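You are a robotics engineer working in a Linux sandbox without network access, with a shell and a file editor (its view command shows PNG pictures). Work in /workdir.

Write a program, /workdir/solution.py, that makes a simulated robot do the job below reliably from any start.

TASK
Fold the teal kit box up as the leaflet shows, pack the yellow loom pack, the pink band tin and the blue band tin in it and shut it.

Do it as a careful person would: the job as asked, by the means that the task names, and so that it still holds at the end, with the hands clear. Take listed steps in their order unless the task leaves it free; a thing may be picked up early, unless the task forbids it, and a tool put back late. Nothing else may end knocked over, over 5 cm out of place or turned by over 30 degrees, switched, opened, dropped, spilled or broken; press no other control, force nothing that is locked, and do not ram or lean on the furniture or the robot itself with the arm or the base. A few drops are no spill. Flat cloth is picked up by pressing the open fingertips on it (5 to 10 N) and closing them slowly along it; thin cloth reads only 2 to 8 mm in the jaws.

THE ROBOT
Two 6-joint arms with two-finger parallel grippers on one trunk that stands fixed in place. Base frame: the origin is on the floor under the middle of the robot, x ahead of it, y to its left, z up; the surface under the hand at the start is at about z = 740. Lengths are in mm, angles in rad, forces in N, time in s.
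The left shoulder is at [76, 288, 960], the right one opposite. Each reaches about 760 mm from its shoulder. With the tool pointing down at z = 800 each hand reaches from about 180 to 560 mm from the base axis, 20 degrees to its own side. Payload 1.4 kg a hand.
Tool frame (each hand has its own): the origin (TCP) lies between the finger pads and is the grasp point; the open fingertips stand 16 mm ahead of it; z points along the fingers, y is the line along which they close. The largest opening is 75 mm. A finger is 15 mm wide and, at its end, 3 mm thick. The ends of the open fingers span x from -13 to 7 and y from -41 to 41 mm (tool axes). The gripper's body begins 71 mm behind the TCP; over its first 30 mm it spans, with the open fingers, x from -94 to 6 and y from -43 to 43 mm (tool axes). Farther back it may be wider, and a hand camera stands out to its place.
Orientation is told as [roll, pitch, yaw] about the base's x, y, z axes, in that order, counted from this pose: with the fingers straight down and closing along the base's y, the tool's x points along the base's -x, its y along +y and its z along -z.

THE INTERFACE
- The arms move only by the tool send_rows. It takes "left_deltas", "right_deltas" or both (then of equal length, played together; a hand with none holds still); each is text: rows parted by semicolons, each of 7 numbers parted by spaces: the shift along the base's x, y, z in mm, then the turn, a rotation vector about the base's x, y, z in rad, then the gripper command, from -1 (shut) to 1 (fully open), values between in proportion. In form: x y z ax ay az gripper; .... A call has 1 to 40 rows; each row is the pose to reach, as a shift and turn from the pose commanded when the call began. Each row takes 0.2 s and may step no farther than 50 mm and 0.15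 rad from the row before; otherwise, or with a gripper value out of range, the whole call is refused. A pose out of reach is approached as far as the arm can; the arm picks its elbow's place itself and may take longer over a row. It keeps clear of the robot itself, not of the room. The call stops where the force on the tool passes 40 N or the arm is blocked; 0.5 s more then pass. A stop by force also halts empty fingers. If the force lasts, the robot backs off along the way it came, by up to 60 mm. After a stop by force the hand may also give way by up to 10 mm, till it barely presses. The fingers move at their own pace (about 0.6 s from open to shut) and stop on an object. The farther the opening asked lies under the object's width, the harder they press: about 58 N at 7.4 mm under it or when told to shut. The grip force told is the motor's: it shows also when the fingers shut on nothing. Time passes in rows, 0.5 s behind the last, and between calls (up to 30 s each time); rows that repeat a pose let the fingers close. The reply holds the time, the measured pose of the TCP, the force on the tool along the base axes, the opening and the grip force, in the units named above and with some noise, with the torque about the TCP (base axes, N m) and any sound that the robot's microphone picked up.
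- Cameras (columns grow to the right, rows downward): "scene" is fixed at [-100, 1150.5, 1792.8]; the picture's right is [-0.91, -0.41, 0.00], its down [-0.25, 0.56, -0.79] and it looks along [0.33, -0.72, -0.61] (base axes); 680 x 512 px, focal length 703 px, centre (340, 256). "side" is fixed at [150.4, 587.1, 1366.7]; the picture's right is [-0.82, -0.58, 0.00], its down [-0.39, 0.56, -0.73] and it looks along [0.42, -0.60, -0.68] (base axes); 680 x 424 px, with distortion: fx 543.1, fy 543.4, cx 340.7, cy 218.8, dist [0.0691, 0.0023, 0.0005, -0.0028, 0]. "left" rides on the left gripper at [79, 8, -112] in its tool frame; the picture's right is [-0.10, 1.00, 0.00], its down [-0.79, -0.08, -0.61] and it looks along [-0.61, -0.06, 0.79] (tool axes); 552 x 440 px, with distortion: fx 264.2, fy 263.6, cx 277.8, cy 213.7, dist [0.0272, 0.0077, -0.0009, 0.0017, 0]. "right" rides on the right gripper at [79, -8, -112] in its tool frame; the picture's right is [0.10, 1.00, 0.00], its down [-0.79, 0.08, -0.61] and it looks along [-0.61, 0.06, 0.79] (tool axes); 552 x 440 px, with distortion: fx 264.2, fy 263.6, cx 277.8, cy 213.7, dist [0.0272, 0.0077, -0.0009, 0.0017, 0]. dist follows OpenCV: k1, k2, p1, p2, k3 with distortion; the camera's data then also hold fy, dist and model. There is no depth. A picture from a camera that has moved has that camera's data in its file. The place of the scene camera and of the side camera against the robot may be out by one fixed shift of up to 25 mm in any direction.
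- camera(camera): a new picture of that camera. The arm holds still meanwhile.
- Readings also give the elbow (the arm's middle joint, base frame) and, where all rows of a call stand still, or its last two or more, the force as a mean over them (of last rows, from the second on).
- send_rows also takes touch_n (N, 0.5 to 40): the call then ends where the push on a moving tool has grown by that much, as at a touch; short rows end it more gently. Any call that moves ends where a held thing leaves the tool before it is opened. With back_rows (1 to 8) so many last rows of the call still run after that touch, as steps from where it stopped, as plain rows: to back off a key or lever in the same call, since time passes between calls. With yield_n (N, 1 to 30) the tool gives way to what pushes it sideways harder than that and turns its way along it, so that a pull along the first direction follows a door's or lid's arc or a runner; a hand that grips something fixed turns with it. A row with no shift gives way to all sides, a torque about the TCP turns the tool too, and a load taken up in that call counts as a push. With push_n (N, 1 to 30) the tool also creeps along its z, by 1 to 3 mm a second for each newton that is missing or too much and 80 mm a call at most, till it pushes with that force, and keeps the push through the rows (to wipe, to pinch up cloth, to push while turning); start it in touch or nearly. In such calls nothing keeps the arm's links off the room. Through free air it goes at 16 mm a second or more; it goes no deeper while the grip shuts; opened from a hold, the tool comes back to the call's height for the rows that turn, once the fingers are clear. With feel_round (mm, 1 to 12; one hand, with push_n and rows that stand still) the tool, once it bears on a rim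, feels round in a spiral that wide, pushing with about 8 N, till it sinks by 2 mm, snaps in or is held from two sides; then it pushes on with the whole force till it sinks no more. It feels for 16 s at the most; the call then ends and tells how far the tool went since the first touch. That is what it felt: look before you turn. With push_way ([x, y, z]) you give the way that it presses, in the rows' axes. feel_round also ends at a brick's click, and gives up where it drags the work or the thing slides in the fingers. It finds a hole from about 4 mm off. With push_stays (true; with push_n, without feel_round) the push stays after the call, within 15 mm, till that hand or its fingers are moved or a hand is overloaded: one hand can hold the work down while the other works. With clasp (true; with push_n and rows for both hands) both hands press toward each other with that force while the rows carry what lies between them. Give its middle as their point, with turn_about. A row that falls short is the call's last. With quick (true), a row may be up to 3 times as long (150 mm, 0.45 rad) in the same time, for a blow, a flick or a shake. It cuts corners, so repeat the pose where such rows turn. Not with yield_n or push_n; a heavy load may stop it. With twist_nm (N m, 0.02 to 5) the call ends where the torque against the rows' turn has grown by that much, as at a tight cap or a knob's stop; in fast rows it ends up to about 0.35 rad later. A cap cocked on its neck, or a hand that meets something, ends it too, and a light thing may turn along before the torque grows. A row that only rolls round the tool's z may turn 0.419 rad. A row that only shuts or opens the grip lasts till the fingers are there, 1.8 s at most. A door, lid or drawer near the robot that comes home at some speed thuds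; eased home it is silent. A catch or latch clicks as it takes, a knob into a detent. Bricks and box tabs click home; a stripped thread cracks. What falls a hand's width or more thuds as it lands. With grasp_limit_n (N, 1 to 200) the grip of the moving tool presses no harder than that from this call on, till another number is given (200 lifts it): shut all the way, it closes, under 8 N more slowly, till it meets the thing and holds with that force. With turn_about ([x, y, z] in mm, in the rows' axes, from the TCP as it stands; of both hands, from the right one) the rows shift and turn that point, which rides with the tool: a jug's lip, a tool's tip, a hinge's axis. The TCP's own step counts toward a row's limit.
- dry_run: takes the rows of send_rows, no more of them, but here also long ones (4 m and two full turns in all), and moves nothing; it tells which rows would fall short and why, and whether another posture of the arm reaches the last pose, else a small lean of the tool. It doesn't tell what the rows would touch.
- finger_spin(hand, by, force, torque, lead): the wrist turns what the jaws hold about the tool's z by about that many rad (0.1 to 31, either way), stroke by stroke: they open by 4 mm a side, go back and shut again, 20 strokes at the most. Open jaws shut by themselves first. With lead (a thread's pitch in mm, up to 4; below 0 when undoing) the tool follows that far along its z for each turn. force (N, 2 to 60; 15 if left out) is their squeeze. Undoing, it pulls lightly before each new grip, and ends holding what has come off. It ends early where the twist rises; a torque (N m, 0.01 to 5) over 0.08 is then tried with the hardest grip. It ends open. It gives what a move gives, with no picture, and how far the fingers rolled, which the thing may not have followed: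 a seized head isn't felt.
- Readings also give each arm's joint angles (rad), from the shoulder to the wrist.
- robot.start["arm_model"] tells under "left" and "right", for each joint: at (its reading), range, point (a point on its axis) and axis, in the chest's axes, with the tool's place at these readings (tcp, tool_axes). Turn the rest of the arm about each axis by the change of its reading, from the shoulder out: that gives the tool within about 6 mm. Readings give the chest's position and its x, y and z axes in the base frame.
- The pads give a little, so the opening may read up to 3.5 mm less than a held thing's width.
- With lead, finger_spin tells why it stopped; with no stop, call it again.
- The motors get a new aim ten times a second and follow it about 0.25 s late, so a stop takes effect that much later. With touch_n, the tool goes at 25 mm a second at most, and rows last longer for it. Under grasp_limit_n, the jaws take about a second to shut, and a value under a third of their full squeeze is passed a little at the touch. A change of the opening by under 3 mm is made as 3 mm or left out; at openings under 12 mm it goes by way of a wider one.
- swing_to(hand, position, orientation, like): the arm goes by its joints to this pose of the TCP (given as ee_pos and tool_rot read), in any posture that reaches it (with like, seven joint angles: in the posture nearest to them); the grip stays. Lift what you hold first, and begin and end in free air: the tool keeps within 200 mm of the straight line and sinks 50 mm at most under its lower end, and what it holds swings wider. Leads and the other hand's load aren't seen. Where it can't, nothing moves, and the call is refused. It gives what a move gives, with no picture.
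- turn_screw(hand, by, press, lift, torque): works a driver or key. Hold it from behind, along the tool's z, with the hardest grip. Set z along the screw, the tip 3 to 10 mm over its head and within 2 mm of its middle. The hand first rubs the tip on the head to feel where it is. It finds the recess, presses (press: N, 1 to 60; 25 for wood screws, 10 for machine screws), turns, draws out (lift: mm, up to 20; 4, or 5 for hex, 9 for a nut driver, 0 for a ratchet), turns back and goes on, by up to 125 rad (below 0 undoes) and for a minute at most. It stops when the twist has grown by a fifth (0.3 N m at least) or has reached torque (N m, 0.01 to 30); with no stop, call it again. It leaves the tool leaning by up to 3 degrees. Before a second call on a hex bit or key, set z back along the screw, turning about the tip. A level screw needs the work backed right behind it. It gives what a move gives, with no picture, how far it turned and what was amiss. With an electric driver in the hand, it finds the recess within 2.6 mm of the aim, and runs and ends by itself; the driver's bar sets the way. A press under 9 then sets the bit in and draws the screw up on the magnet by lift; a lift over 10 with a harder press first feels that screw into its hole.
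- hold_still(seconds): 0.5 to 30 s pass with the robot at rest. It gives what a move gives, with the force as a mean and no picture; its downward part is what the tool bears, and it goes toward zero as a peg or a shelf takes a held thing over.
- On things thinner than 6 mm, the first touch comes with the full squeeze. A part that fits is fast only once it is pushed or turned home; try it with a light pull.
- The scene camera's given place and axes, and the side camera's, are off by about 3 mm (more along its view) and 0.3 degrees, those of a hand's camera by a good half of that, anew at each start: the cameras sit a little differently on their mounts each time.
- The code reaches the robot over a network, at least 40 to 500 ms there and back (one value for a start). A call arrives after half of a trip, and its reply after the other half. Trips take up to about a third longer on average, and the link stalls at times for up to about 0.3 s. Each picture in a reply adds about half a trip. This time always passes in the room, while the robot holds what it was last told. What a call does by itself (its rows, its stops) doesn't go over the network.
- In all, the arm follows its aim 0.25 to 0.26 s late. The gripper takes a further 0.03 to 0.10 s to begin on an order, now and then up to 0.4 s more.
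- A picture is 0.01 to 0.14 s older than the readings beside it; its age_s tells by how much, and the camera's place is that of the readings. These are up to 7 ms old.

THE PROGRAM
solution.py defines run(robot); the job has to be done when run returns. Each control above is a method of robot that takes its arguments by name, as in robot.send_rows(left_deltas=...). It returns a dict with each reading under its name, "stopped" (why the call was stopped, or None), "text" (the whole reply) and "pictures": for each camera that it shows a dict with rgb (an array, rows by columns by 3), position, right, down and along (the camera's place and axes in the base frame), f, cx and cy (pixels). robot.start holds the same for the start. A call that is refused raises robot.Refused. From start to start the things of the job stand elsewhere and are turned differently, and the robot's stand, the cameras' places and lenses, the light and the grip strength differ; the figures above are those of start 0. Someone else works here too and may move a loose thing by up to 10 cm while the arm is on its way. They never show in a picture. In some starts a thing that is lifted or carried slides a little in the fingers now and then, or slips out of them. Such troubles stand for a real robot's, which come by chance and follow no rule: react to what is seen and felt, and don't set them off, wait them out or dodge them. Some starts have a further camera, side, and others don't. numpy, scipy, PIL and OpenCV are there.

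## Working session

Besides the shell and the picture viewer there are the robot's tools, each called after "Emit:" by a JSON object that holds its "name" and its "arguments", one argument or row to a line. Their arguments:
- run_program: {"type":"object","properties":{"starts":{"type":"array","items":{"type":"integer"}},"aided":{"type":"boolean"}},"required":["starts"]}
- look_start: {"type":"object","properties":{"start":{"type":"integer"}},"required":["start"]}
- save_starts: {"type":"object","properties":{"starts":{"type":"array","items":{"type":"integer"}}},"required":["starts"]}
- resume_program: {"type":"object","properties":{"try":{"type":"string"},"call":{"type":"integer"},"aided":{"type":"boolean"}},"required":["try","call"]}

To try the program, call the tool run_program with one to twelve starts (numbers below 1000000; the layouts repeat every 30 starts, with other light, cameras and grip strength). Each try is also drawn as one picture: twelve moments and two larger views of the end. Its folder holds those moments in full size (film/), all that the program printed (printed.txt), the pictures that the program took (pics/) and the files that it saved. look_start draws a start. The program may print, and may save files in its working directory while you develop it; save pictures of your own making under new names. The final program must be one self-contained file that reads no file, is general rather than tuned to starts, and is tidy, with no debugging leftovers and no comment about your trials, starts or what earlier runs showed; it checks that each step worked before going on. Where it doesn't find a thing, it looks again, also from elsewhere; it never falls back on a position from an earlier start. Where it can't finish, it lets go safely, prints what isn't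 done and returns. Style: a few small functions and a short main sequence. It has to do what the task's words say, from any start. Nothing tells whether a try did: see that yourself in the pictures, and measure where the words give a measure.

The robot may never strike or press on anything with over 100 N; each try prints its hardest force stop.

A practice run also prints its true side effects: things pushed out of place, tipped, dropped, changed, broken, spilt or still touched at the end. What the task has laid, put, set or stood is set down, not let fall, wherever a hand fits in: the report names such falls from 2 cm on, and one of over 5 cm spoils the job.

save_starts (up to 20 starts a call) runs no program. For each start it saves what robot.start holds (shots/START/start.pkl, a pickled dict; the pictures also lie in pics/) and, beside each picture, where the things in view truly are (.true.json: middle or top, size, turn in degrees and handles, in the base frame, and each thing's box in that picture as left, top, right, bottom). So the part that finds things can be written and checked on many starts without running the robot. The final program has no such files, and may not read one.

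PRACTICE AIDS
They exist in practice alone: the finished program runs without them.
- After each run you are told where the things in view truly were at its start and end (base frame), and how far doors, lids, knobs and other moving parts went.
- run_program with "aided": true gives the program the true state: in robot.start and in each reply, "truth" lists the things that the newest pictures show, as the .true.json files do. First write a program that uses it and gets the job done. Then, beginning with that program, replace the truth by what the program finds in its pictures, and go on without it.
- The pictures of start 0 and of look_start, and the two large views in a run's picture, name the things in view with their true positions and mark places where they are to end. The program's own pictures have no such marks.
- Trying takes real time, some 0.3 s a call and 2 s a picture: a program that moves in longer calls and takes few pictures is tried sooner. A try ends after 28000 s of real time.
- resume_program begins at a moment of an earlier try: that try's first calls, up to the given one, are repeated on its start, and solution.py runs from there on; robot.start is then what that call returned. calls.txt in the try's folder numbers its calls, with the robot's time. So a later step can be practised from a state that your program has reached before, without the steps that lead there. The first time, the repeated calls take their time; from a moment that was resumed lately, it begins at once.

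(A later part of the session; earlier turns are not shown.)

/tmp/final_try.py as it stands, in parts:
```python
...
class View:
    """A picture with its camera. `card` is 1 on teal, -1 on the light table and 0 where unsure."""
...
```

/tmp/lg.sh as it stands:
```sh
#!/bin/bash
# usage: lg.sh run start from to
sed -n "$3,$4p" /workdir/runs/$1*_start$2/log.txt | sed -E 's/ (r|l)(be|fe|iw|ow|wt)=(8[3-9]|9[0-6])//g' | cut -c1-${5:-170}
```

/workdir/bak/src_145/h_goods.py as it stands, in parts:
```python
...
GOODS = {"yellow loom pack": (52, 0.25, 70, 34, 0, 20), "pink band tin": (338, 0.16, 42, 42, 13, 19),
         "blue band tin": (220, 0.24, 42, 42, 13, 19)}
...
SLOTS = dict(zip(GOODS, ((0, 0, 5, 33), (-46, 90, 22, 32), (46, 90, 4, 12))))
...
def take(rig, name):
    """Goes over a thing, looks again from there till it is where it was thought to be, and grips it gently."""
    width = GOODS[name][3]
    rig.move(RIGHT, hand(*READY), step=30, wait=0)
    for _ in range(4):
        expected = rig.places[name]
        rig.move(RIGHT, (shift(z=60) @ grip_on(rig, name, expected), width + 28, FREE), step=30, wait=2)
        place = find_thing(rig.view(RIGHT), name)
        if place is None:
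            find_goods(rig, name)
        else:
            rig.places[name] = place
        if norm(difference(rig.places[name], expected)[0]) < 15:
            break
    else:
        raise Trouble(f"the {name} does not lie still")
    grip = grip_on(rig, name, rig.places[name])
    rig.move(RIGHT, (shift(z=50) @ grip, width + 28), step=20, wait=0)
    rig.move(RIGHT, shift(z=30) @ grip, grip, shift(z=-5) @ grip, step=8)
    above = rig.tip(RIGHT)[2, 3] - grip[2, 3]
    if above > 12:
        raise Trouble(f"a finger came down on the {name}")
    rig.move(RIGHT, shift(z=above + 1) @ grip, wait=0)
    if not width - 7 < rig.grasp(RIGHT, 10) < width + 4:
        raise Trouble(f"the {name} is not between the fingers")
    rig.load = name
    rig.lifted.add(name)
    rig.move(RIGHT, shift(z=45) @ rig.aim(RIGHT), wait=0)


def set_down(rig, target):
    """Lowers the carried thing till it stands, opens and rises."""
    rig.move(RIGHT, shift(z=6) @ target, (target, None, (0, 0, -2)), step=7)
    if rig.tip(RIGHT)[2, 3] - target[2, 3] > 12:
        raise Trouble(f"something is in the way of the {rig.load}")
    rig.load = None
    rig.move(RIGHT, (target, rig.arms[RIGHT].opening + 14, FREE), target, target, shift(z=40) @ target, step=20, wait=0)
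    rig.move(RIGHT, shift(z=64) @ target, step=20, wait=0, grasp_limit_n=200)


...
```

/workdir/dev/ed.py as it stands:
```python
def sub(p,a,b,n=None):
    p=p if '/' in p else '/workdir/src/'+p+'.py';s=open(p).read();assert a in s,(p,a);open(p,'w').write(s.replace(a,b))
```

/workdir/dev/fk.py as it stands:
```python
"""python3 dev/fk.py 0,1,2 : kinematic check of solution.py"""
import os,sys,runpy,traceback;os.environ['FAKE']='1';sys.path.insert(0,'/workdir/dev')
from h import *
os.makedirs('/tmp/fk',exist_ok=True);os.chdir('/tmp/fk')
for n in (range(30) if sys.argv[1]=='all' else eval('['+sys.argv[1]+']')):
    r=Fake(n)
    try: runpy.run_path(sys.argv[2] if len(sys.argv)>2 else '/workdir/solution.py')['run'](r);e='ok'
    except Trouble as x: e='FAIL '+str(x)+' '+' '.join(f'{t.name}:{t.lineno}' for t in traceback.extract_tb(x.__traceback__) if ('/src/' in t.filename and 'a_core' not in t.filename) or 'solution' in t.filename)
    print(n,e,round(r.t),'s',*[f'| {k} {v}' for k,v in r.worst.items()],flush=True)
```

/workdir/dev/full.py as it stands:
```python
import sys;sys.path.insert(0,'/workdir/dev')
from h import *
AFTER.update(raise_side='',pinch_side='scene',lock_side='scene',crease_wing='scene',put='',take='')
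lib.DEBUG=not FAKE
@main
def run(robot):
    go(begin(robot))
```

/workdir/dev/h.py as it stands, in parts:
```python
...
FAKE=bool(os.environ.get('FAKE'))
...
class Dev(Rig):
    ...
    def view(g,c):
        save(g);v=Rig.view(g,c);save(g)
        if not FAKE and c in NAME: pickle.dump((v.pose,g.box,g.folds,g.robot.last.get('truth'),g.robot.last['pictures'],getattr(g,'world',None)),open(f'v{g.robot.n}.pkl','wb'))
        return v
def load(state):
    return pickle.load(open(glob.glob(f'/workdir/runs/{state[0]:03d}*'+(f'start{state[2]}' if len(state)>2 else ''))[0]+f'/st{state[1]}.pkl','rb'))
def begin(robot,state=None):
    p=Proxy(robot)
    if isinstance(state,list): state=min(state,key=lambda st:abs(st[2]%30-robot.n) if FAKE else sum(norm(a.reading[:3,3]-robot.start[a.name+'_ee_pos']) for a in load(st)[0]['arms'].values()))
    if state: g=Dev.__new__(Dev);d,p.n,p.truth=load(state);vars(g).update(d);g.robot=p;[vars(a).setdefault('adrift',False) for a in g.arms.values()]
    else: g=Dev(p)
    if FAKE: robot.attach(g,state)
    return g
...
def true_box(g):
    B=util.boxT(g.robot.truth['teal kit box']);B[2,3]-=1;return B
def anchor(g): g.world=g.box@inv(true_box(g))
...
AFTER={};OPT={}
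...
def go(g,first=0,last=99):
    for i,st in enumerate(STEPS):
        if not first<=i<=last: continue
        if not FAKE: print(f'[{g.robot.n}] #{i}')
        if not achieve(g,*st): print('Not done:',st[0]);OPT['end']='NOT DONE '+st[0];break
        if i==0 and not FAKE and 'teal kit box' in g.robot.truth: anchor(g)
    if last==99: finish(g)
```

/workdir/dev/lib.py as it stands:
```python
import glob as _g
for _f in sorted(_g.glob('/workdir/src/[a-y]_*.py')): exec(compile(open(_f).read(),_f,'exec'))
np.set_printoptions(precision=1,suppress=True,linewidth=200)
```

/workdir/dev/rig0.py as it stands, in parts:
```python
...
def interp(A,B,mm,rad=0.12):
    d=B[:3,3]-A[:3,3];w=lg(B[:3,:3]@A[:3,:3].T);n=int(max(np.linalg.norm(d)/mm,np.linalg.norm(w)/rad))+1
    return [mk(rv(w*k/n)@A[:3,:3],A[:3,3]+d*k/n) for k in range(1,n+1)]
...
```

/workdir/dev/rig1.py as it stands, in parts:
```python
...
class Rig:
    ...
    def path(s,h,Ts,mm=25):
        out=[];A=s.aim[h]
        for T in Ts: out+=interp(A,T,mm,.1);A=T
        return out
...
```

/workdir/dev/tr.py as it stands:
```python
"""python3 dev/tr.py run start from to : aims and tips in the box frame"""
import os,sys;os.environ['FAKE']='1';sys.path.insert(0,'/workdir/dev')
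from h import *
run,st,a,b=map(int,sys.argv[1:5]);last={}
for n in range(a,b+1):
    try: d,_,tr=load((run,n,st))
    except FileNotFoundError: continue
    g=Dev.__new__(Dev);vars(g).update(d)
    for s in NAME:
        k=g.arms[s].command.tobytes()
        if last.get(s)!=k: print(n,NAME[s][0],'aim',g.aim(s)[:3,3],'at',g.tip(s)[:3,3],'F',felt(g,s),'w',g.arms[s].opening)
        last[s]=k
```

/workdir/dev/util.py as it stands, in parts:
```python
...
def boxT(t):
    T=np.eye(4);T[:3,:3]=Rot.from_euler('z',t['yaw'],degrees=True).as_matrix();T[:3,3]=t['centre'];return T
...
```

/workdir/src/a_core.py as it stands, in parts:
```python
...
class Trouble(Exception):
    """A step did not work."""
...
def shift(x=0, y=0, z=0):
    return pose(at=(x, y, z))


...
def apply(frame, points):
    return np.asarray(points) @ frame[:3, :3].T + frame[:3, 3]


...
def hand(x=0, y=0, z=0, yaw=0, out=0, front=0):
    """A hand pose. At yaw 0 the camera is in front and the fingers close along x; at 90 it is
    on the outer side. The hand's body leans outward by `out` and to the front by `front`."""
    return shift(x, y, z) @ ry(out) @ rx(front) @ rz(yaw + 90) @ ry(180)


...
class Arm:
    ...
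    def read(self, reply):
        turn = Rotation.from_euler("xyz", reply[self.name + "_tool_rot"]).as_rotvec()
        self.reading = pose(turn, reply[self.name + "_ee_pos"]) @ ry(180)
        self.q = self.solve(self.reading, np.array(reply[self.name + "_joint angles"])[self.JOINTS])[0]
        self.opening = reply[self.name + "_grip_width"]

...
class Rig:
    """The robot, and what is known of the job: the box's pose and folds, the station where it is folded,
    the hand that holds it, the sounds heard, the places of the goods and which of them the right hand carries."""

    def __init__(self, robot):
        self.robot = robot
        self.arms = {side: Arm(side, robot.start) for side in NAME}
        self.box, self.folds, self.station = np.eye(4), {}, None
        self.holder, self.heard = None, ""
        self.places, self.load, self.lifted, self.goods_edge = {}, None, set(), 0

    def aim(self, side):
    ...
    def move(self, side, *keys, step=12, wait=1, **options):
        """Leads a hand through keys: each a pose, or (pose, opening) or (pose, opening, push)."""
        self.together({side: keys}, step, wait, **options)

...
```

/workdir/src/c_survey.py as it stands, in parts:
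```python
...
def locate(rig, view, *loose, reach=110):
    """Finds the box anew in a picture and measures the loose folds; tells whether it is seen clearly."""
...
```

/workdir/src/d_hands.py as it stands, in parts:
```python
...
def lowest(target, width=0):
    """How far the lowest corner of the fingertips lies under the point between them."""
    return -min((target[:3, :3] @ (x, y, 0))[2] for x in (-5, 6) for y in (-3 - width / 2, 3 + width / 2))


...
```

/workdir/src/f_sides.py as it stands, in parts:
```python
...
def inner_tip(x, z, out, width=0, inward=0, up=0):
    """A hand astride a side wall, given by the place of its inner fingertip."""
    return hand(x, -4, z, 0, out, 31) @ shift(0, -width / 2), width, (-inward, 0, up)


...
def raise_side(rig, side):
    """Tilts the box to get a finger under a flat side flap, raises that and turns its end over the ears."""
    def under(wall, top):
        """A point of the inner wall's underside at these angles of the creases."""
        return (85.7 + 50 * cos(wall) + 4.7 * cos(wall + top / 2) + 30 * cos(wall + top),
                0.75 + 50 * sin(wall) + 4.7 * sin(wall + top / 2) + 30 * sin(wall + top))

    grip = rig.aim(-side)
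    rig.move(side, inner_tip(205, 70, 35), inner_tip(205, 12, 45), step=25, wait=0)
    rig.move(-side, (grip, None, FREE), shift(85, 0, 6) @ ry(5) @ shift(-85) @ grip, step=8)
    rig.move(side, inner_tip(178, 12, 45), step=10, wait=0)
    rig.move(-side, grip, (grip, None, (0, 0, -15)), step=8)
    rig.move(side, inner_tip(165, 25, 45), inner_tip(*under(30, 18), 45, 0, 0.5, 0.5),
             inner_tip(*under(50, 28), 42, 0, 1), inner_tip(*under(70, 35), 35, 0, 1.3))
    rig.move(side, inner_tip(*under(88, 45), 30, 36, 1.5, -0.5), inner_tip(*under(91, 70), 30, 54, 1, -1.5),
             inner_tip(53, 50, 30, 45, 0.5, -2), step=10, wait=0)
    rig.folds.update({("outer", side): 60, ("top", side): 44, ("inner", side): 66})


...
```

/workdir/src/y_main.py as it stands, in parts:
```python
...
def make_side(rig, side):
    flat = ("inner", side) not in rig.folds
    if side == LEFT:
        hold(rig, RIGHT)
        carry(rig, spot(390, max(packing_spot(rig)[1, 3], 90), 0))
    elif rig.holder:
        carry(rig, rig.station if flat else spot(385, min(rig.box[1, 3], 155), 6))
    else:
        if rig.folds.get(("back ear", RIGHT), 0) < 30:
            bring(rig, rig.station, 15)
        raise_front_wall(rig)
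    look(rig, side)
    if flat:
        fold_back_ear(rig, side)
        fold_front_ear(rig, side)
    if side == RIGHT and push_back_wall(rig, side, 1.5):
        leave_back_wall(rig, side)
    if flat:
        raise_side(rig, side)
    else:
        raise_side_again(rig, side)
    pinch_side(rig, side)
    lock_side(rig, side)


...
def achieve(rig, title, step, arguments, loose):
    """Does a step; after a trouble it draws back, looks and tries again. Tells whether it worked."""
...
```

```bash
cd /workdir && cat > /tmp/e4.py <<'EOF'
import sys;sys.path.insert(0,'/workdir/dev')
from ed import sub
sub('f_sides','shift(85, 0, 6) @ ry(5) @ shift(-85) @ grip','shift(85, 0, 13) @ ry(9) @ shift(-85) @ grip')
sub('y_main','''    flat = ("inner", side) not in rig.folds
''','''    flat = min(rig.folds.get((name, side), 0) for name in ("outer", "inner")) < 15
    if flat:
        rig.folds.update({(name, side): 0 for name in ("outer", "top", "inner")})
''')
sub('a_core','''        self.places, self.load, self.lifted, self.goods_edge = {}, None, set(), 0
''','''        self.places, self.lifted, self.goods_edge = {}, set(), 0
        self.load, self.grip = None, None
''')
sub('a_core','''the hand that holds it, the sounds heard, the places of the goods and which of them the right hand carries."""''',
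 '''the hand that holds it, the sounds heard, the places of the goods, which one the right hand carries and how."""''')
sub('h_goods','''    rig.load = name
    rig.lifted.add(name)
''','''    rig.load, rig.grip = name, inv(rig.places[name]) @ rig.box @ rig.tip(RIGHT)
    rig.lifted.add(name)
''')
s=open('/workdir/src/h_goods.py').read()
s=s[:s.index('def set_down')]+'''def lower(rig, target):
    """Lowers the carried thing till it stands; returns how far above the target the hand is held up."""
    rig.move(RIGHT, shift(z=6) @ target, (shift(z=-2) @ target, None, (0, 0, -2)), step=7)
    return rig.tip(RIGHT)[2, 3] - target[2, 3]


def release(rig):
    aim, rig.load = rig.aim(RIGHT), None
    rig.move(RIGHT, (aim, rig.arms[RIGHT].opening + 14, FREE), aim, aim, shift(z=40) @ aim, step=20, wait=0)
    rig.move(RIGHT, shift(z=64) @ aim, step=20, wait=0, grasp_limit_n=200)


def put(rig, name):
    """Carries the held thing in front of the lid's wing into the box and sets it down."""
    (x, yaw, least, most), (length, width) = SLOTS[name], GOODS[name][2:4]
    taken = -np.degrees(np.arcsin(rig.grip[2, 0]))
    lean = np.clip(taken, least, most)
    height = rig.grip[2, 3] + length / 2 * sin(abs(taken - lean))
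    slot = shift(x, 3) @ rz(yaw) @ hand(z=CARD + height - 1, front=lean)
    over = shift(0, -15, 79) @ slot
    rig.move(RIGHT, shift(185 - x, -5) @ over, over, step=20, wait=2)
    locate(rig, rig.view(RIGHT))
    rig.move(RIGHT, over, shift(z=63) @ slot, wait=2)
    rig.move(RIGHT, shift(z=28) @ slot, step=7)
    if rig.tip(RIGHT)[2, 3] - slot[2, 3] > 40 or rig.arms[RIGHT].opening < width - 7:
        raise Trouble(f"the {name} does not go into the box")
    if lower(rig, slot) > 11:
        raise Trouble(f"something is in the way of the {name}")
    release(rig)


def put_back(rig):
    """Sets a thing that is still carried down where it was taken from."""
    if rig.load:
        grip = inv(rig.box) @ rig.places[rig.load] @ rig.grip
        rig.move(RIGHT, shift(z=60) @ grip, step=25)
        lower(rig, grip)
        release(rig)
'''
open('/workdir/src/h_goods.py','w').write(s)
EOF
python3 /tmp/e4.py
cat > /tmp/hs.py <<'EOF'
import os,sys,re;os.environ['FAKE']='1';sys.path.insert(0,'/workdir/dev')
from h import *
for d in sorted(glob.glob('/workdir/runs/14[126]_start*')):
    run,st=int(d.split('/')[-1][:3]),int(d.split('start')[1]);o=[]
    for m in re.finditer(r'\[(\d+)\] > put (\w+)',open(d+'/log.txt').read()):
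        n=int(m[1]);gs={}
        for k in range(n-2,n+14):
            try: dd=load((run,k,st))[0]
            except FileNotFoundError: continue
            g=Dev.__new__(Dev);vars(g).update(dd);gs[k]=g
        if n-2 not in gs: continue
        g=gs[n-2];t=g.tip(RIGHT);lean=-np.degrees(np.arcsin(t[2,0]))
        low=min((h.tip(RIGHT)[2,3] for k,h in gs.items() if k>n+3),default=0)
        name=[k for k in GOODS if k.startswith(m[2])][0];l=np.clip(lean,*SLOTS[name][2:])
        pred=1.5+t[2,3]-7+GOODS[name][2]/2*sin(abs(lean-l))-1
        o.append(f'{m[2][:4]} z{t[2,3]:5.1f} lean{lean:3.0f} slot{pred:5.1f} got{low:5.1f}')
    print(st,' | '.join(o[:3]))
EOF
python3 /tmp/hs.py
```

```text
241 yell z 19.1 lean 20 slot 12.6 got  9.3 | pink z 15.4 lean 25 slot  8.9 got  7.4 | blue z 16.1 lean 10 slot  9.6 got  6.7
242 yell z 15.7 lean 20 slot  9.2 got  6.6 | pink z 14.8 lean 25 slot  8.3 got  5.4 | blue z 13.1 lean 10 slot  6.6 got  4.7
243 yell z 15.5 lean 20 slot  9.0 got  6.6 | pink z 14.3 lean 25 slot  7.8 got  7.5 | blue z 13.5 lean 10 slot  7.0 got  5.3
244 yell z 17.3 lean 20 slot 10.8 got  8.5 | pink z 15.4 lean 25 slot  8.9 got  7.3 | blue z 15.1 lean 10 slot  8.6 got  6.7
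247 yell z 14.7 lean 20 slot  8.2 got  5.7 | pink z 13.4 lean 25 slot  6.9 got  4.6 | blue z 12.7 lean 10 slot  6.2 got  4.1
248 yell z 15.8 lean 20 slot  9.3 got  5.8 | pink z 15.0 lean 25 slot  8.5 got  6.2 | blue z 13.7 lean 10 slot  7.2 got  4.7
249 yell z 11.7 lean -0 slot  8.4 got  3.8 | pink z 12.2 lean 25 slot  5.7 got  5.3 | blue z 12.5 lean 10 slot  6.0 got  5.2
250 yell z 15.4 lean 20 slot  8.9 got  5.4 | pink z 15.0 lean 25 slot  8.5 got  6.4 | blue z 13.8 lean 10 slot  7.3 got  4.6
252 yell z 13.3 lean 20 slot  6.8 got  5.6 | pink z 14.7 lean 25 slot  8.2 got  6.3 | blue z 12.2 lean 10 slot  5.7 got  4.6
257 yell z 13.3 lean 20 slot  6.8 got  5.1 | pink z 15.5 lean 25 slot  9.0 got  5.3 | blue z 15.4 lean 10 slot  8.9 got  5.6
261 yell z 14.4 lean 20 slot  7.9 got  8.0 | pink z 12.9 lean 25 slot  6.4 got  6.3 | blue z 11.0 lean 10 slot  4.5 got  4.0
264 yell z 14.4 lean 20 slot  7.9 got  5.8 | pink z 12.5 lean 25 slot  6.0 got  5.2 | blue z 13.1 lean 10 slot  6.6 got  5.5
270 yell z 13.2 lean 20 slot  6.7 got  5.9 | pink z 12.3 lean 25 slot  5.8 got  6.3 | blue z 10.9 lean 10 slot  4.4 got  4.4
275 yell z 19.0 lean 35 slot 14.0 got  9.0 | pink z 16.0 lean 25 slot  9.5 got  5.2 | blue z 16.8 lean 20 slot 13.3 got  5.9
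276 yell z 15.6 lean-21 slot 24.3 got  8.4 | pink z 15.4 lean 25 slot  8.9 got  7.2 | blue z 13.9 lean 10 slot  7.4 got  6.3
283 yell z 14.9 lean 20 slot  8.4 got  6.3 | pink z 14.9 lean 25 slot  8.4 got  9.7 | blue z 12.2 lean 10 slot  5.7 got  4.8
284 yell z 14.4 lean 20 slot  7.9 got  5.6 | pink z 13.7 lean 25 slot  7.2 got  6.7 | blue z 12.2 lean 10 slot  5.7 got  4.5
285 yell z 12.8 lean 20 slot  6.3 got  4.4 | pink z 14.9 lean 25 slot  8.4 got  5.6 | blue z 13.7 lean 10 slot  7.2 got  4.7
286 yell z 10.9 lean  5 slot  4.6 got  4.5 | pink z 13.8 lean 25 slot  7.3 got  6.3 | blue z 12.8 lean 10 slot  6.3 got  4.0
288 yell z 16.2 lean 20 slot  9.7 got  6.4 | pink z 16.9 lean 25 slot 10.4 got  8.5 | blue z 14.8 lean 10 slot  8.3 got  6.3
289 yell z 13.3 lean 20 slot  6.8 got  5.4 | pink z 14.2 lean 25 slot  7.7 got  7.1 | blue z 11.6 lean 10 slot  5.1 got  4.3
291 
295 yell z 14.7 lean 20 slot  8.2 got  6.2 | pink z 14.5 lean 25 slot  8.0 got  6.1 | blue z 14.7 lean 10 slot  8.2 got  5.4
297 yell z 13.9 lean 20 slot  7.4 got  5.7 | pink z 13.4 lean 25 slot  6.9 got  5.8 | blue z 12.3 lean 10 slot  5.8 got  4.2
305 yell z 20.0 lean 35 slot 15.0 got  9.1 | pink z 20.4 lean 25 slot 13.9 got 17.8 | pink z108.0 lean 26 slot101.5 got 19.7
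311 yell z 13.0 lean 20 slot  6.5 got  5.6 | pink z 16.7 lean 25 slot 10.2 got  8.3 | blue z 12.7 lean 10 slot  6.2 got  4.6
313 yell z 16.1 lean 20 slot  9.6 got  7.2 | pink z 16.4 lean 25 slot  9.9 got  8.6 | blue z 14.8 lean 10 slot  8.3 got  6.6
314 yell z 14.7 lean 20 slot  8.2 got  6.2 | pink z 14.5 lean 25 slot  8.0 got  7.0 | blue z 14.1 lean 10 slot  7.6 got  7.1
320 yell z 13.4 lean 20 slot  6.9 got  6.0 | pink z 12.4 lean 25 slot  5.9 got  5.2 | blue z 11.3 lean 10 slot  4.8 got  3.7
321 yell z 15.0 lean 20 slot  8.5 got  8.4 | pink z 15.0 lean 25 slot  8.5 got  8.2 | blue z 12.1 lean 10 slot  5.6 got  5.5
322 yell z 15.9 lean 20 slot  9.4 got  6.6 | pink z 14.2 lean 25 slot  7.7 got  6.1 | blue z 14.0 lean 10 slot  7.5 got  6.0
323 yell z 17.8 lean 20 slot 11.3 got  7.4 | pink z 15.3 lean 25 slot  8.8 got  6.2 | blue z 16.0 lean 10 slot  9.5 got  7.3
325 
326 yell z 11.6 lean 20 slot  5.1 got  4.1 | pink z 12.5 lean 25 slot  6.0 got  4.3 | blue z 10.0 lean 10 slot  3.5 got  2.1
328 yell z 15.2 lean 20 slot  8.7 got  8.3 | pink z 18.0 lean 25 slot 11.5 got 10.1 | blue z 14.8 lean 10 slot  8.3 got  7.1
329 yell z 12.2 lean 20 slot  5.7 got  4.8 | pink z 14.3 lean 25 slot  7.8 got  6.0 | blue z 12.3 lean 10 slot  5.8 got  3.8
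```

```bash
cd /workdir && grep camera runs/146_start305/calls.txt | awk '$1>436 && $1<500{printf "%s ",$1}'; python3 dev/tr.py 146 305 437 457 | grep " r " | cut -c1-120; python3 - <<'EOF'
import os,sys;os.environ['FAKE']='1';sys.path.insert(0,'/workdir/dev')
from h import *
for n in (443,446,460,481,492):
    try: v=pickle.load(open(f'/workdir/runs/146_start305/v{n}.pkl','rb'))
    except Exception as e: print(n,'none');continue
    for t in v[3]:
        if t['name'] in('pink band tin','yellow loom pack'): print(n,t['name'],apply(inv(v[1])@v[5],t['centre']),t.get('tilt'),t.get('size'))
EOF
python3 dev/pm.py 146:305:444 146:305:460 146:305:492 146:329:455 146:329:470 146:329:478
```

```text
437 442 445 460 481 492 437 r aim [ 71.9 -44.9 165. ] at [ 72.5 -44.1 164.5] F [ 0.1 -0.2  0.3] w 0.0
439 r aim [190. -25. 110.] at [189.  -24.  113.2] F [-0.5  0.6 -1.5] w 0.0
441 r aim [338.5 174.9  71. ] at [337.9 174.2  72.3] F [ 0.   0.3 -0.6] w 70.4
444 r aim [330.9 208.5  71. ] at [333.1 207.9  72. ] F [-0.1  0.  -0.3] w 70.4
447 r aim [328.  208.7  61. ] at [328.1 209.4  61.6] F [-0.   0.2 -0. ] w 70.4
449 r aim [328.  208.7   6. ] at [328.1 214.2  15.9] F [ 0.   1.  -2.3] w 70.2
451 r aim [328.  208.7  16.9] at [327.7 210.6  18.8] F [ 0.   0.2 -0.3] w 70.2
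453 r aim [328.  208.7  16.9] at [328.6 210.8  20.4] F [-0.1  0.5 -0.8] w 40.7
457 r aim [328.  208.7  61.9] at [329.1 208.   58.9] F [-0.2 -0.1  0.8] w 40.7
443 none
446 none
460 yellow loom pack [ 1.3 -7.2 12. ] 0 [70.0, 34.0, 20.0]
460 pink band tin [-35.   -9.8  87. ] 0 [42.0, 42.0, 19.0]
481 yellow loom pack [ 13. -12.  12.] 0 [70.0, 34.0, 20.0]
481 pink band tin [263.3 -90.  174. ] 42 [42.0, 42.0, 19.0]
492 yellow loom pack [ 1.2 -7.7 12. ] 0 [70.0, 34.0, 20.0]
492 pink band tin [-32.9  -9.8  86. ] 33 [42.0, 42.0, 19.0]
```

View /workdir/pics/a.png

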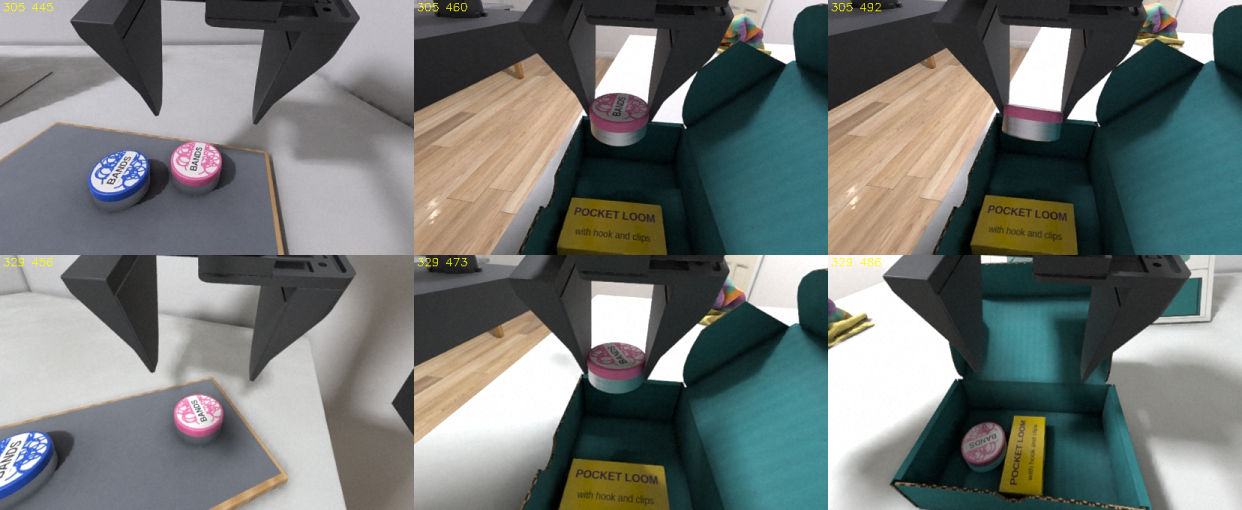

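```bash
cd /workdir && cat > /tmp/hs.py <<'EOF'
import os,sys,re;os.environ['FAKE']='1';sys.path.insert(0,'/workdir/dev')
from h import *
R=[]
def G(run,k,st):
    try: dd=load((run,k,st))[0]
    except FileNotFoundError: return None
    g=Dev.__new__(Dev);vars(g).update(dd);return g
for d in sorted(glob.glob('/workdir/runs/14[126]_start*')):
    run,st=int(d.split('/')[-1][:3]),int(d.split('start')[1]);seen=set()
    for m in re.finditer(r'\[(\d+)\] > put (\w+)',open(d+'/log.txt').read()):
        n=int(m[1]);name=[k for k in GOODS if k.startswith(m[2])][0]
        if name in seen: continue
        seen.add(name)
        gs=[G(run,k,st) for k in range(n-2,n-16,-1)];gs=[g for g in gs if g]
        touch=[g for g in gs if abs(g.aim(RIGHT)[2,3]-6)<.1]
        if not touch: continue
        gt=touch[0];gg=gs[0];t=gg.tip(RIGHT);lean=-np.degrees(np.arcsin(t[2,0]))
        v=pickle.load(open(d+f'/v{n+3}.pkl','rb'));gp=G(run,n+3,st)
        tr=[x for x in v[3] if x['name']==name];bx=[x for x in v[3] if x['name']=='teal kit box']
        if not tr or not bx: continue
        B=util.boxT(bx[0]);B[2,3]-=1
        at=apply(inv(B),tr[0]['centre']);tip=gp.tip(RIGHT);fw=tip[:3,0]*(1,1,0);fw/=norm(fw)
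        off=(at-tip[:3,3])@fw
        pl=(inv(gg.box)@gg.places[name])[:3,3];f0=t[:3,0]*(1,1,0);f0/=norm(f0)
        view=View(v[4]['right']);view.pose=v[0]
        height=t[2,3]-gt.tip(RIGHT)[2,3]+lowest(t)
        pl2=lib_find(view,name,tip[2,3]-height) if 0 else None
        R.append((st,list(GOODS).index(name),lean,gt.tip(RIGHT)[2,3]-8-lowest(t),(pl-t[:3,3])@f0,off,tip[2,3]-at[2]+GOODS[name][5]/2,height))
R=np.array(R);np.set_printoptions(precision=1,suppress=True,linewidth=150)
for k in range(3):
    r=R[R[:,1]==k];print(k,'n',len(r),'off mean/sd',r[:,5].mean().round(1),r[:,5].std().round(1),'range',r[:,5].min().round(1),r[:,5].max().round(1))
    A=np.c_[np.ones(len(r)),r[:,3],r[:,4]];c=np.linalg.lstsq(A,r[:,5],rcond=None)[0];print('  fit const, height err, lag',c.round(2),'res',(A@c-r[:,5]).std().round(1), 'height true-est',(r[:,6]-r[:,7]).mean().round(1),(r[:,6]-r[:,7]).std().round(1))
    print(r[np.argsort(r[:,3])][::3][:,[0,2,3,4,5,6,7]])
EOF
python3 /tmp/hs.py
```

```text
Traceback (most recent call last):
  File "/tmp/hs.py", line 18, in <module>
    v=pickle.load(open(d+f'/v{n+3}.pkl','rb'));gp=G(run,n+3,st)
                  ~~~~^^^^^^^^^^^^^^^^^^^^^^^
FileNotFoundError: [Errno 2] No such file or directory: '/workdir/runs/141_start252/v558.pkl'
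```

```bash
cd /workdir && sed -i "s|^        v=pickle.load(open(d+f'/v{n+3}.pkl'|        if not os.path.exists(d+f'/v{n+3}.pkl'): continue\n&|" /tmp/hs.py && python3 /tmp/hs.py
```

```text
0 n 34 off mean/sd 4.6 2.1 range 1.3 9.3
  fit const, height err, lag [3.6 0.5 1.8] res 1.2 height true-est 0.7 0.9
[[326.   19.8  -0.5  -1.1   3.    3.5   4.1]
 [286.    4.7   0.9  -1.1   1.7   2.8   2. ]
 [289.   19.9   1.3  -1.2   2.2   4.8   4.1]
 [252.   19.9   1.6  -0.9   4.    4.7   3.7]
 [297.   20.1   1.8   0.6   6.2   4.2   4.1]
 [264.   19.8   2.3   0.2   4.3   4.9   4.1]
 [284.   19.6   2.6  -0.3   3.7   4.2   3.8]
 [328.   20.2   3.1   0.5   4.1   6.8   4. ]
 [243.   19.9   3.5   0.1   4.4   4.9   4. ]
 [250.   19.8   3.6  -0.6   4.2   3.7   3.8]
 [288.   20.    4.1   0.2   5.4   4.5   4. ]
 [305.   35.4   4.8   0.    8.7   7.7   7.2]]
1 n 28 off mean/sd 3.4 3.2 range -3.0 11.3
  fit const, height err, lag [1.1 0.9 1.9] res 2.3 height true-est 1.2 1.0
[[326.   25.   -0.3   0.1   0.8   3.6   4.7]
 [249.   25.1   0.8   0.8   4.6   4.3   3.4]
 [314.   25.1   1.5  -0.9  -3.    7.    5.1]
 [297.   25.    1.7   0.6   1.5   4.8   3.7]
 [321.   25.1   1.9   0.9   6.2   7.7   5.1]
 [323.   25.1   2.3   1.    6.3   5.8   5. ]
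 [295.   24.9   2.4  -0.4   2.8   4.6   4.1]
 [276.   24.7   2.6  -0.5   4.5   5.5   4.8]
 [275.   25.    3.5  -0.5   3.2   4.5   4.5]
 [305.   25.3   5.3   2.1  11.3   9.1   7.1]]
2 n 33 off mean/sd 2.6 2.1 range -1.6 6.9
  fit const, height err, lag [2.  0.2 0.5] res 2.0 height true-est 0.7 0.8
[[326.    9.9  -0.4  -0.2   0.1   1.1   2.4]
 [261.    9.8   0.7   0.2   1.3   3.1   2.2]
 [249.   10.2   1.2   0.9   5.4   4.2   3.2]
 [321.   10.1   1.6  -0.9   3.6   4.8   2.5]
 [252.    9.8   1.9  -1.    1.2   3.4   2.3]
 [286.    9.9   2.2  -0.2   0.7   2.5   2.6]
 [285.    9.8   2.3  -2.    2.    3.5   3.4]
 [257.   10.    2.7   0.6   6.2   5.1   4.7]
 [313.    9.9   3.    0.7   0.9   4.8   3.8]
 [241.   10.1   3.2   2.    5.7   5.9   5. ]
 [288.   10.2   3.6   1.    1.4   5.2   3.2]]
```

```bash
cd /workdir && for k in yell pink blue; do grep -ho "$k [0-9.]* in box at \[[^]]*\]" runs/14[126]_start*/log.txt | sed 's/\[//;s/\]//' | awk '{s[NR]=$2;x[NR]=$6;y[NR]=$7} END{n=asort(s);asort(x);asort(y);print $1,n,"score",s[1],s[2],s[3],s[n],"x",x[1],x[2],x[n-1],x[n],"y",y[1],y[2],y[n-1],y[n]}' 2>/dev/null || echo noasort; done; python3 - <<'EOF'
import re,glob,numpy as np
for k in('yell','pink','blue'):
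    r=np.array([[float(m[1])]+[float(v) for v in m[2].split()] for f in glob.glob('/workdir/runs/14[126]_start*/log.txt') for m in re.finditer(k+r' ([0-9.]+) in box at \[([^]]*)\]',open(f).read())])
    print(k,len(r),np.sort(r,0)[[0,1,2,len(r)//2,-2,-1]].T.tolist())
EOF
```

```text
yell 34 score 0.74 0.75 0.75 0.89 x -3.7 -2.5 1.6 2.7 y -8.1 -7.3 2.7 10.3
pink 33 score 0.62 0.63 0.64 0.75 x -49.1 -47.6 -39.6 -37.6 y -2.1 -1.4 6.3 6.9
blue 33 score 0.63 0.66 0.68 0.79 x 44.8 46.4 51.9 53.9 y 0.4 0.5 5. 5.4
yell 34 [[0.74, 0.75, 0.75, 0.81, 0.88, 0.89], [-3.7, -2.5, -2.4, -0.4, 1.6, 2.7], [-8.1, -7.3, -4.4, -0.8, 2.7, 10.3]]
pink 33 [[0.62, 0.63, 0.64, 0.7, 0.75, 0.75], [-49.1, -47.6, -47.5, -43.7, -39.6, -37.6], [-2.1, -1.4, -1.2, 2.4, 6.3, 6.9]]
blue 33 [[0.63, 0.66, 0.68, 0.72, 0.77, 0.79], [44.8, 46.4, 46.8, 48.4, 51.9, 53.9], [0.4, 0.5, 0.7, 3.2, 5.0, 5.4]]
```

```bash
cd /workdir && cat > /tmp/e5.py <<'EOF'
import sys;sys.path.insert(0,'/workdir/dev')
from ed import sub
sub('h_goods','''    rig.move(RIGHT, shift(z=above + 1) @ grip, wait=0)
''','''    # A hand that hangs lower than was thought has also seen the thing farther from its camera than it is.
    rig.move(RIGHT, shift(*grip[:2, 0] * (2.5 + 0.8 * above), above + 1) @ grip, wait=0)
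''')
sub('h_goods','''    if lower(rig, slot) > 11:
''','''    if lower(rig, slot) > 5 and lower(rig, shift(8 * np.sign(x)) @ slot) > 20:
''')
EOF
python3 /tmp/e5.py; cat > solution.py <<'EOF'
import sys;sys.path.insert(0,'/workdir/dev')
from h import *
lib.DEBUG=not FAKE
AFTER.update(raise_side='',pinch_side='scene',lock_side='scene',crease_wing='scene',put='',take='')
@main
def run(robot):
    g=begin(robot,[(146,434,305),(146,358,325)])
    if g.robot.n==434: return go(g,11)
    st=STEPS[6]
    real=st[1];calls=[]
    def first_fails(rig,*a):
        if not calls: calls.append(1);raise Trouble('a side wall did not roll over')
        real(rig,*a)
    achieve(g,st[0],first_fails,*st[2:])
EOF
ls runs/146_start325/st35[5-9].pkl runs/146_start325/st36[01].pkl; grep -n "#6" -A6 runs/146_start325/log.txt | head -3; python3 dev/tr.py 146 325 357 361
```

```text
runs/146_start325/st355.pkl
runs/146_start325/st357.pkl
runs/146_start325/st359.pkl
runs/146_start325/st361.pkl
25:[304] #6
26-agreeing 220 {} [311] box [ 0. -1.  0.] -1 tilt 0 lfe=25 llw=38 rfe=89 riw=85 rwt=94
27-agreeing 282 {} [324] box [-1.  0.  0.] 0 tilt 0 bw=91 fw=90 llw=38 rbe=90 rfe=89 riw=85 row=90 rwt=94
357 l aim [75.9 -4.  22.3] at [76.6  2.7 26.9] F [-0.5 -0.1 -3.3] w 23.9
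357 r aim [ 47.8 -52.7  38. ] at [ 47.8 -51.9  36.6] F [ -0.1   0.2 -14.7] w 1.4
359 l aim [84. -4. 22.] at [83.5  2.7 27.8] F [-0.2  0.2 -4.7] w 1.2
361 l aim [84. -4. 22.] at [84.   2.8 28.1] F [-0.6  0.8 -3.4] w 18.9
```

```bash
cd /workdir && sed -i 's/(146,358,325)/(146,359,325)/' solution.py
```

```text
(no output)
```

Emit:
{"name": "resume_program", "arguments": {
  "try": "146_start325",
  "call": 359,
  "aided": true
}}

```text
start 325: the program ran to its end; ended at 644 s after 94 calls; force stops 0; side effects: kit box front is still touched; picture: runs/149_start325/film.png
truly, at the start (base frame, mm): teal kit box middle [395.0, 171.0, 741.0], turned -123.0 degrees; yellow loom pack middle [384.0, -311.0, 758.0], turned 134.0 degrees; teal kit box inside top [399.0, 168.0, 742.0], turned -123.0 degrees; pink band tin middle [492.0, -206.0, 757.0], turned 134.0 degrees; blue band tin middle [438.0, -258.0, 757.0], turned 134.0 degrees; teal kit box right outer wall middle [335.0, 78.0, 741.0], turned to -0.0 degrees (shut 90.0, open 0.0); teal kit box right wall top middle [320.0, 55.0, 741.0], turned to -0.0 degrees (shut 90.0, open 0.0); teal kit box right front ear middle [276.0, 123.0, 741.0], turned to -0.0 degrees (shut 90.0, open 0.0); teal kit box right inner wall middle [305.0, 32.0, 741.0], turned to -0.0 degrees (shut 90.0, open 0.0); teal kit box right back ear middle [400.0, 42.0, 741.0], turned to 0.0 degrees (shut 90.0, open 0.0); teal kit box front wall middle [332.0, 212.0, 741.0], turned to 0.0 degrees (shut 90.0, open 0.0); teal kit box back wall middle [459.0, 129.0, 741.0], turned to -0.0 degrees (shut 90.0, open 0.0); teal kit box right lid wing middle [471.0, 7.0, 741.0], turned to 0.0 degrees (shut 90.0, open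 0.0); teal kit box lid middle [522.0, 88.0, 741.0], turned to -0.0 degrees (shut 90.0, open 0.0); teal kit box left front ear middle [391.0, 299.0, 741.0], turned to -0.0 degrees (shut 90.0, open 0.0); teal kit box left outer wall middle [456.0, 264.0, 741.0], turned to -0.0 degrees (shut 90.0, open 0.0)
truly, at the end (base frame, mm): teal kit box middle [390.0, 91.0, 741.0], turned -90.0 degrees; yellow loom pack middle [384.0, -311.0, 758.0], turned 134.0 degrees; teal kit box inside top [394.0, 91.0, 742.0], turned -90.0 degrees; blue band tin middle [438.0, -258.0, 757.0], turned 134.0 degrees; teal kit box right wall top middle [389.0, 8.0, 791.0], turned to 94.1 degrees (shut 90.0, open 0.0); teal kit box right inner wall middle [389.0, 11.0, 766.0], turned to 85.0 degrees (shut 90.0, open 0.0); teal kit box right outer wall middle [389.0, 5.0, 766.0], turned to 89.5 degrees (shut 90.0, open 0.0); teal kit box front wall middle [339.0, 92.0, 766.0], turned to 89.7 degrees (shut 90.0, open 0.0); teal kit box right back ear middle [419.0, 8.0, 765.0], turned to 89.4 degrees (shut 90.0, open 0.0); teal kit box back wall middle [441.0, 91.0, 766.0], turned to 89.4 degrees (shut 90.0, open 0.0); teal kit box right lid wing middle [444.0, -5.0, 843.0], turned to 0.5 degrees (shut 90.0, open 0.0); teal kit box lid middle [444.0, 91.0, 841.0], turned to -2.8 degrees (shut 90.0, open 0.0); teal kit box left lid wing middle [426.0, 170.0, 844.0], turned to 86.5 degrees (shut 90.0, open 0.0); teal kit box left wall top middle [390.0, 175.0, 791.0], turned to 95.3 degrees (shut 90.0, open 0.0); teal kit box left front ear middle [361.0, 175.0, 764.0], turned to 89.4 degrees (shut 90.0, open 0.0); teal kit box left outer wall middle [390.0, 178.0, 766.0], turned to 89.5 degrees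 (shut 90.0, open 0.0)
truly, parts that move: teal kit box right outer wall turns from 90 (shut) to 0 (open) degrees: -0 at the start, -0 to 89.5 on the way, 89.5 at the end; teal kit box right wall top turns from 90 (shut) to 0 (open) degrees: -0 at the start, -0 to 94.2 on the way, 94.1 at the end; teal kit box right front ear turns from 90 (shut) to 0 (open) degrees: -0 at the start, -0 to 89.4 on the way, 89.4 at the end; teal kit box right inner wall turns from 90 (shut) to 0 (open) degrees: -0 at the start, -0 to 85 on the way, 85 at the end; teal kit box right back ear turns from 90 (shut) to 0 (open) degrees: 0 at the start, 0 to 89.4 on the way, 89.4 at the end; teal kit box front wall turns from 90 (shut) to 0 (open) degrees: 0 at the start, 0 to 90.1 on the way, 89.7 at the end; teal kit box back wall turns from 90 (shut) to 0 (open) degrees: -0 at the start, -0 to 89.4 on the way, 89.4 at the end; teal kit box right lid wing turns from 90 (shut) to 0 (open) degrees: 0 at the start, 0 to 0.6 on the way, 0.5 at the end
finished
Trying to fold and lock the left side: a side wall did not roll over
at
```

Emit:
{"name": "resume_program", "arguments": {
  "try": "146_start305",
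  "call": 434,
  "aided": true
}}

```text
start 305: the program ran to its end; ended at 742 s after 150 calls; force stops 0; side effects: none; picture: runs/150_start305/film.png
truly, at the start (base frame, mm): teal kit box middle [448.0, 177.0, 741.0], turned -79.0 degrees; yellow loom pack middle [628.0, -120.0, 758.0], turned -20.0 degrees; teal kit box inside top [452.0, 178.0, 742.0], turned -79.0 degrees; pink band tin middle [577.0, -261.0, 757.0], turned -20.0 degrees; blue band tin middle [602.0, -191.0, 757.0], turned -20.0 degrees; teal kit box front wall middle [374.0, 162.0, 741.0], turned to 0.0 degrees (shut 90.0, open 0.0); teal kit box right front ear middle [396.0, 59.0, 741.0], turned to -0.0 degrees (shut 90.0, open 0.0); teal kit box right outer wall middle [470.0, 68.0, 741.0], turned to -0.0 degrees (shut 90.0, open 0.0); teal kit box left front ear middle [354.0, 265.0, 741.0], turned to -0.0 degrees (shut 90.0, open 0.0); teal kit box right wall top middle [475.0, 41.0, 741.0], turned to -0.0 degrees (shut 90.0, open 0.0); teal kit box right inner wall middle [481.0, 15.0, 741.0], turned to -0.0 degrees (shut 90.0, open 0.0); teal kit box left outer wall middle [426.0, 285.0, 741.0], turned to -0.0 degrees (shut 90.0, open 0.0); teal kit box back wall middle [522.0, 192.0, 741.0], turned to -0.0 degrees (shut 90.0, open 0.0); teal kit box right back ear middle [542.0, 88.0, 741.0], turned to 0.0 degrees (shut 90.0, open 0.0); teal kit box left wall top middle [420.0, 312.0, 741.0], turned to -0.0 degrees (shut 90.0, open 0.0); teal kit box left inner wall middle [415.0, 338.0, 741.0], turned to -0.0 degrees (shut 90.0, open 0.0)
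truly, at the end (base frame, mm): teal kit box middle [399.0, 62.0, 741.0], turned -93.0 degrees; yellow loom pack middle [388.0, 62.0, 752.0], turned -1.0 degrees; teal kit box inside top [403.0, 61.0, 742.0], turned -93.0 degrees; pink band tin middle [394.0, 104.0, 751.0], turned 84.0 degrees; blue band tin middle [396.0, 13.0, 751.0], turned 65.0 degrees; teal kit box right wall top middle [394.0, -22.0, 791.0], turned to 91.1 degrees (shut 90.0, open 0.0); teal kit box left wall top middle [403.0, 145.0, 791.0], turned to 93.5 degrees (shut 90.0, open 0.0); teal kit box right front ear middle [365.0, -20.0, 765.0], turned to 89.4 degrees (shut 90.0, open 0.0); teal kit box left front ear middle [374.0, 147.0, 765.0], turned to 89.4 degrees (shut 90.0, open 0.0); teal kit box right outer wall middle [394.0, -24.0, 766.0], turned to 89.5 degrees (shut 90.0, open 0.0); teal kit box right inner wall middle [394.0, -19.0, 767.0], turned to 88.0 degrees (shut 90.0, open 0.0); teal kit box left outer wall middle [403.0, 148.0, 766.0], turned to 89.5 degrees (shut 90.0, open 0.0); teal kit box right lid wing middle [394.0, -15.0, 771.0], turned to 92.8 degrees (shut 90.0, open 0.0); teal kit box left lid wing middle [402.0, 139.0, 771.0], turned to 91.0 degrees (shut 90.0, open 0.0); teal kit box left inner wall middle [403.0, 142.0, 766.0], turned to 85.7 degrees (shut 90.0, open 0.0); teal kit box right back ear middle [423.0, -23.0, 764.0], turned to 89.4 degrees (shut 90.0, open 0.0)
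truly, parts that move: teal kit box front wall turns from 90 (shut) to 0 (open) degrees: 0 at the start, 0 to 93.5 on the way, 89.4 at the end; teal kit box right front ear turns from 90 (shut) to 0 (open) degrees: -0 at the start, -0 to 172 on the way, 89.4 at the end; teal kit box right outer wall turns from 90 (shut) to 0 (open) degrees: -0 at the start, -0 to 90.5 on the way, 89.5 at the end; teal kit box left front ear turns from 90 (shut) to 0 (open) degrees: -0 at the start, -0 to 172 on the way, 89.4 at the end; teal kit box right wall top turns from 90 (shut) to 0 (open) degrees: -0 at the start, -0.4 to 100.3 on the way, 91.1 at the end; teal kit box right inner wall turns from 90 (shut) to 0 (open) degrees: -0 at the start, -0 to 103.1 on the way, 88 at the end; teal kit box left outer wall turns from 90 (shut) to 0 (open) degrees: -0 at the start, -0 to 90.5 on the way, 89.5 at the end; teal kit box back wall turns from 90 (shut) to 0 (open) degrees: -0 at the start, -0 to 159.5 on the way, 91 at the end
finished
```

```bash
cd /workdir && /tmp/lg.sh 149 325 1 40; echo; /tmp/lg.sh 150 305 1 40
```

```text
Trying to fold and lock the left side: a side wall did not roll over
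   at
agreeing 242 {'low': -39} [374] box [1. 0. 0.] 0 tilt 0 fw=89 l=-4 llw=66
agreeing 224 {} [391] box [ 0. -0.  0.] 0 tilt 0 l=-4 llw=66
agreeing 268 {} [404] box [ 1. -0.  0.] 0 tilt 0 bw=88 fw=89 l=-4 llw=66
agreeing 265 {'lbe': 76} [417] box [ 1. -0.  0.] 0 tilt 0 bw=88 fw=89 l=-4 llw=69
[423] > raise_side -1
[435] > pinch_side -1
   ! 441 heard: click
[444] box [ 0. -0.  0.] 0 tilt 0 fw=90 llw=86
[444] > lock_side -1
[453] box [ 0. -0.  0.] 0 tilt 0 bw=89 fw=90 l=-3 llw=86

[434] #11
agreeing 288 {} [437] box [1. 1. 0.] 0 tilt 0 bw=89 fw=89 l=-42 rlw=93 tf=70
[437] > take pink band tin
pink 0.82 pink 0.79 [457] > put pink band tin
agreeing 117 {} [460] box [3. 2. 0.] 0 tilt 0 bw=89 fw=89 l=-42 llw=91 tf=70
agreeing 180 {} [473] box [0. 0. 0.] 1 tilt 0 bw=89 fw=89 l=-42 llw=90 rlw=93 tf=70
pink 0.71 in box at [-41.6  -2.1] 88 [473] #12
agreeing 254 {} [476] box [0. 1. 0.] 1 tilt 0 bw=89 fw=89 l=-42 llw=90 rlw=93 tf=70
[476] > take blue band tin
blue 0.7 [493] > put blue band tin
agreeing 198 {} [496] box [2. 2. 0.] 1 tilt 0 bw=89 fw=89 l=-42 rlw=93 tf=70
agreeing 178 {} [509] box [2. 3. 0.] 0 tilt 0 bw=89 fw=89 l=-42 llw=90 rlw=93 tf=70
blue 0.74 in box at [50.3  2.3] 88 [509] #13
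agreeing 393 {} [514] box [1. 0. 0.] 0 tilt 0 llw=90 rlw=93
agreeing 222 {} [527] box [1. 2. 0.] 0 tilt 0 bw=89 fw=90 llw=90 rlw=93
   ! 549 stopped in row 1 (right hand): the held thing left the tool; the commanded pose is now the measured one
agreeing 246 {'l': 92} [563] box [-1.  1.  0.] 0 tilt 0 bw=91 fw=89 l=91 rlw=93 tf=88
agreeing 227 {'l': 90} [574] box [-1.  2.  0.] 0 tilt 0 bw=91 fw=89 l=91 rlw=93 tf=88
```

```bash
cd /workdir && cp dev/full.py solution.py && rm -rf bak/src_150 && cp -r src bak/src_150 && timeout 500 python3 dev/fk.py 5,21,11,6,18 | sed 's/| pinch_side:1[0-9]*l wrist[0-9]* //g; s/| lock_side:1[0-9]*l wrist[0-9]* //g; s/| lift_off:30l wrist[0-9]*//'
```

```text
5 ok 659 s 
Trying to fold and lock the right side: the left hand cannot reach far enough
   at make_side:64 raise_side:72
Trying to fold and lock the right side: the left hand cannot reach far enough
   at make_side:64 raise_side:72
Trying to fold and lock the right side: the left hand cannot reach far enough
   at make_side:64 raise_side:72
Trying to fold and lock the right side: the left hand cannot reach far enough
   at make_side:64 raise_side:72
Not done: fold and lock the right side
21 ok 449 s | let_go:101l joint1
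11 ok 683 s 
6 ok 697 s  | take:111r beam29 | take:116r beam30 | take:117r beam30
18 ok 677 s  | take:111r beam27 | take:116r beam28 | take:117r beam28
```

```bash
cd /workdir && python3 - <<'EOF'
import sys;sys.path.insert(0,'/workdir/dev')
from ed import sub
sub('f_sides','''    grip = rig.aim(-side)
    rig.move(side, inner_tip(205, 70, 35)''','''    grip, tilt = rig.aim(-side), np.interp(rig.box[1, 3], (150, 220), (9, 5))
    rig.move(side, inner_tip(205, 70, 35)''')
sub('f_sides','@ ry(9) @','@ ry(tilt) @')
EOF
cat > /tmp/fk.sh <<'EOF'
#!/bin/bash
cd /workdir; python3 dev/fk.py $1 $2 | sed 's/| pinch_side:1[0-9]*l wrist[0-9]* //g; s/| lock_side:1[0-9]*l wrist[0-9]* //g; s/| lift_off:30l wrist[0-9]*//'
EOF
chmod +x /tmp/fk.sh; (/tmp/fk.sh 21,14,26,0,4 > /tmp/o1 & /tmp/fk.sh 11,27,7,13,20 > /tmp/o2; wait; cat /tmp/o1 /tmp/o2)
```

```text
21 ok 664 s 
14 ok 674 s 
26 ok 674 s 
0 ok 693 s 
4 ok 694 s 
11 ok 683 s 
27 ok 694 s 
7 ok 672 s 
13 ok 673 s 
20 ok 679 s 
```

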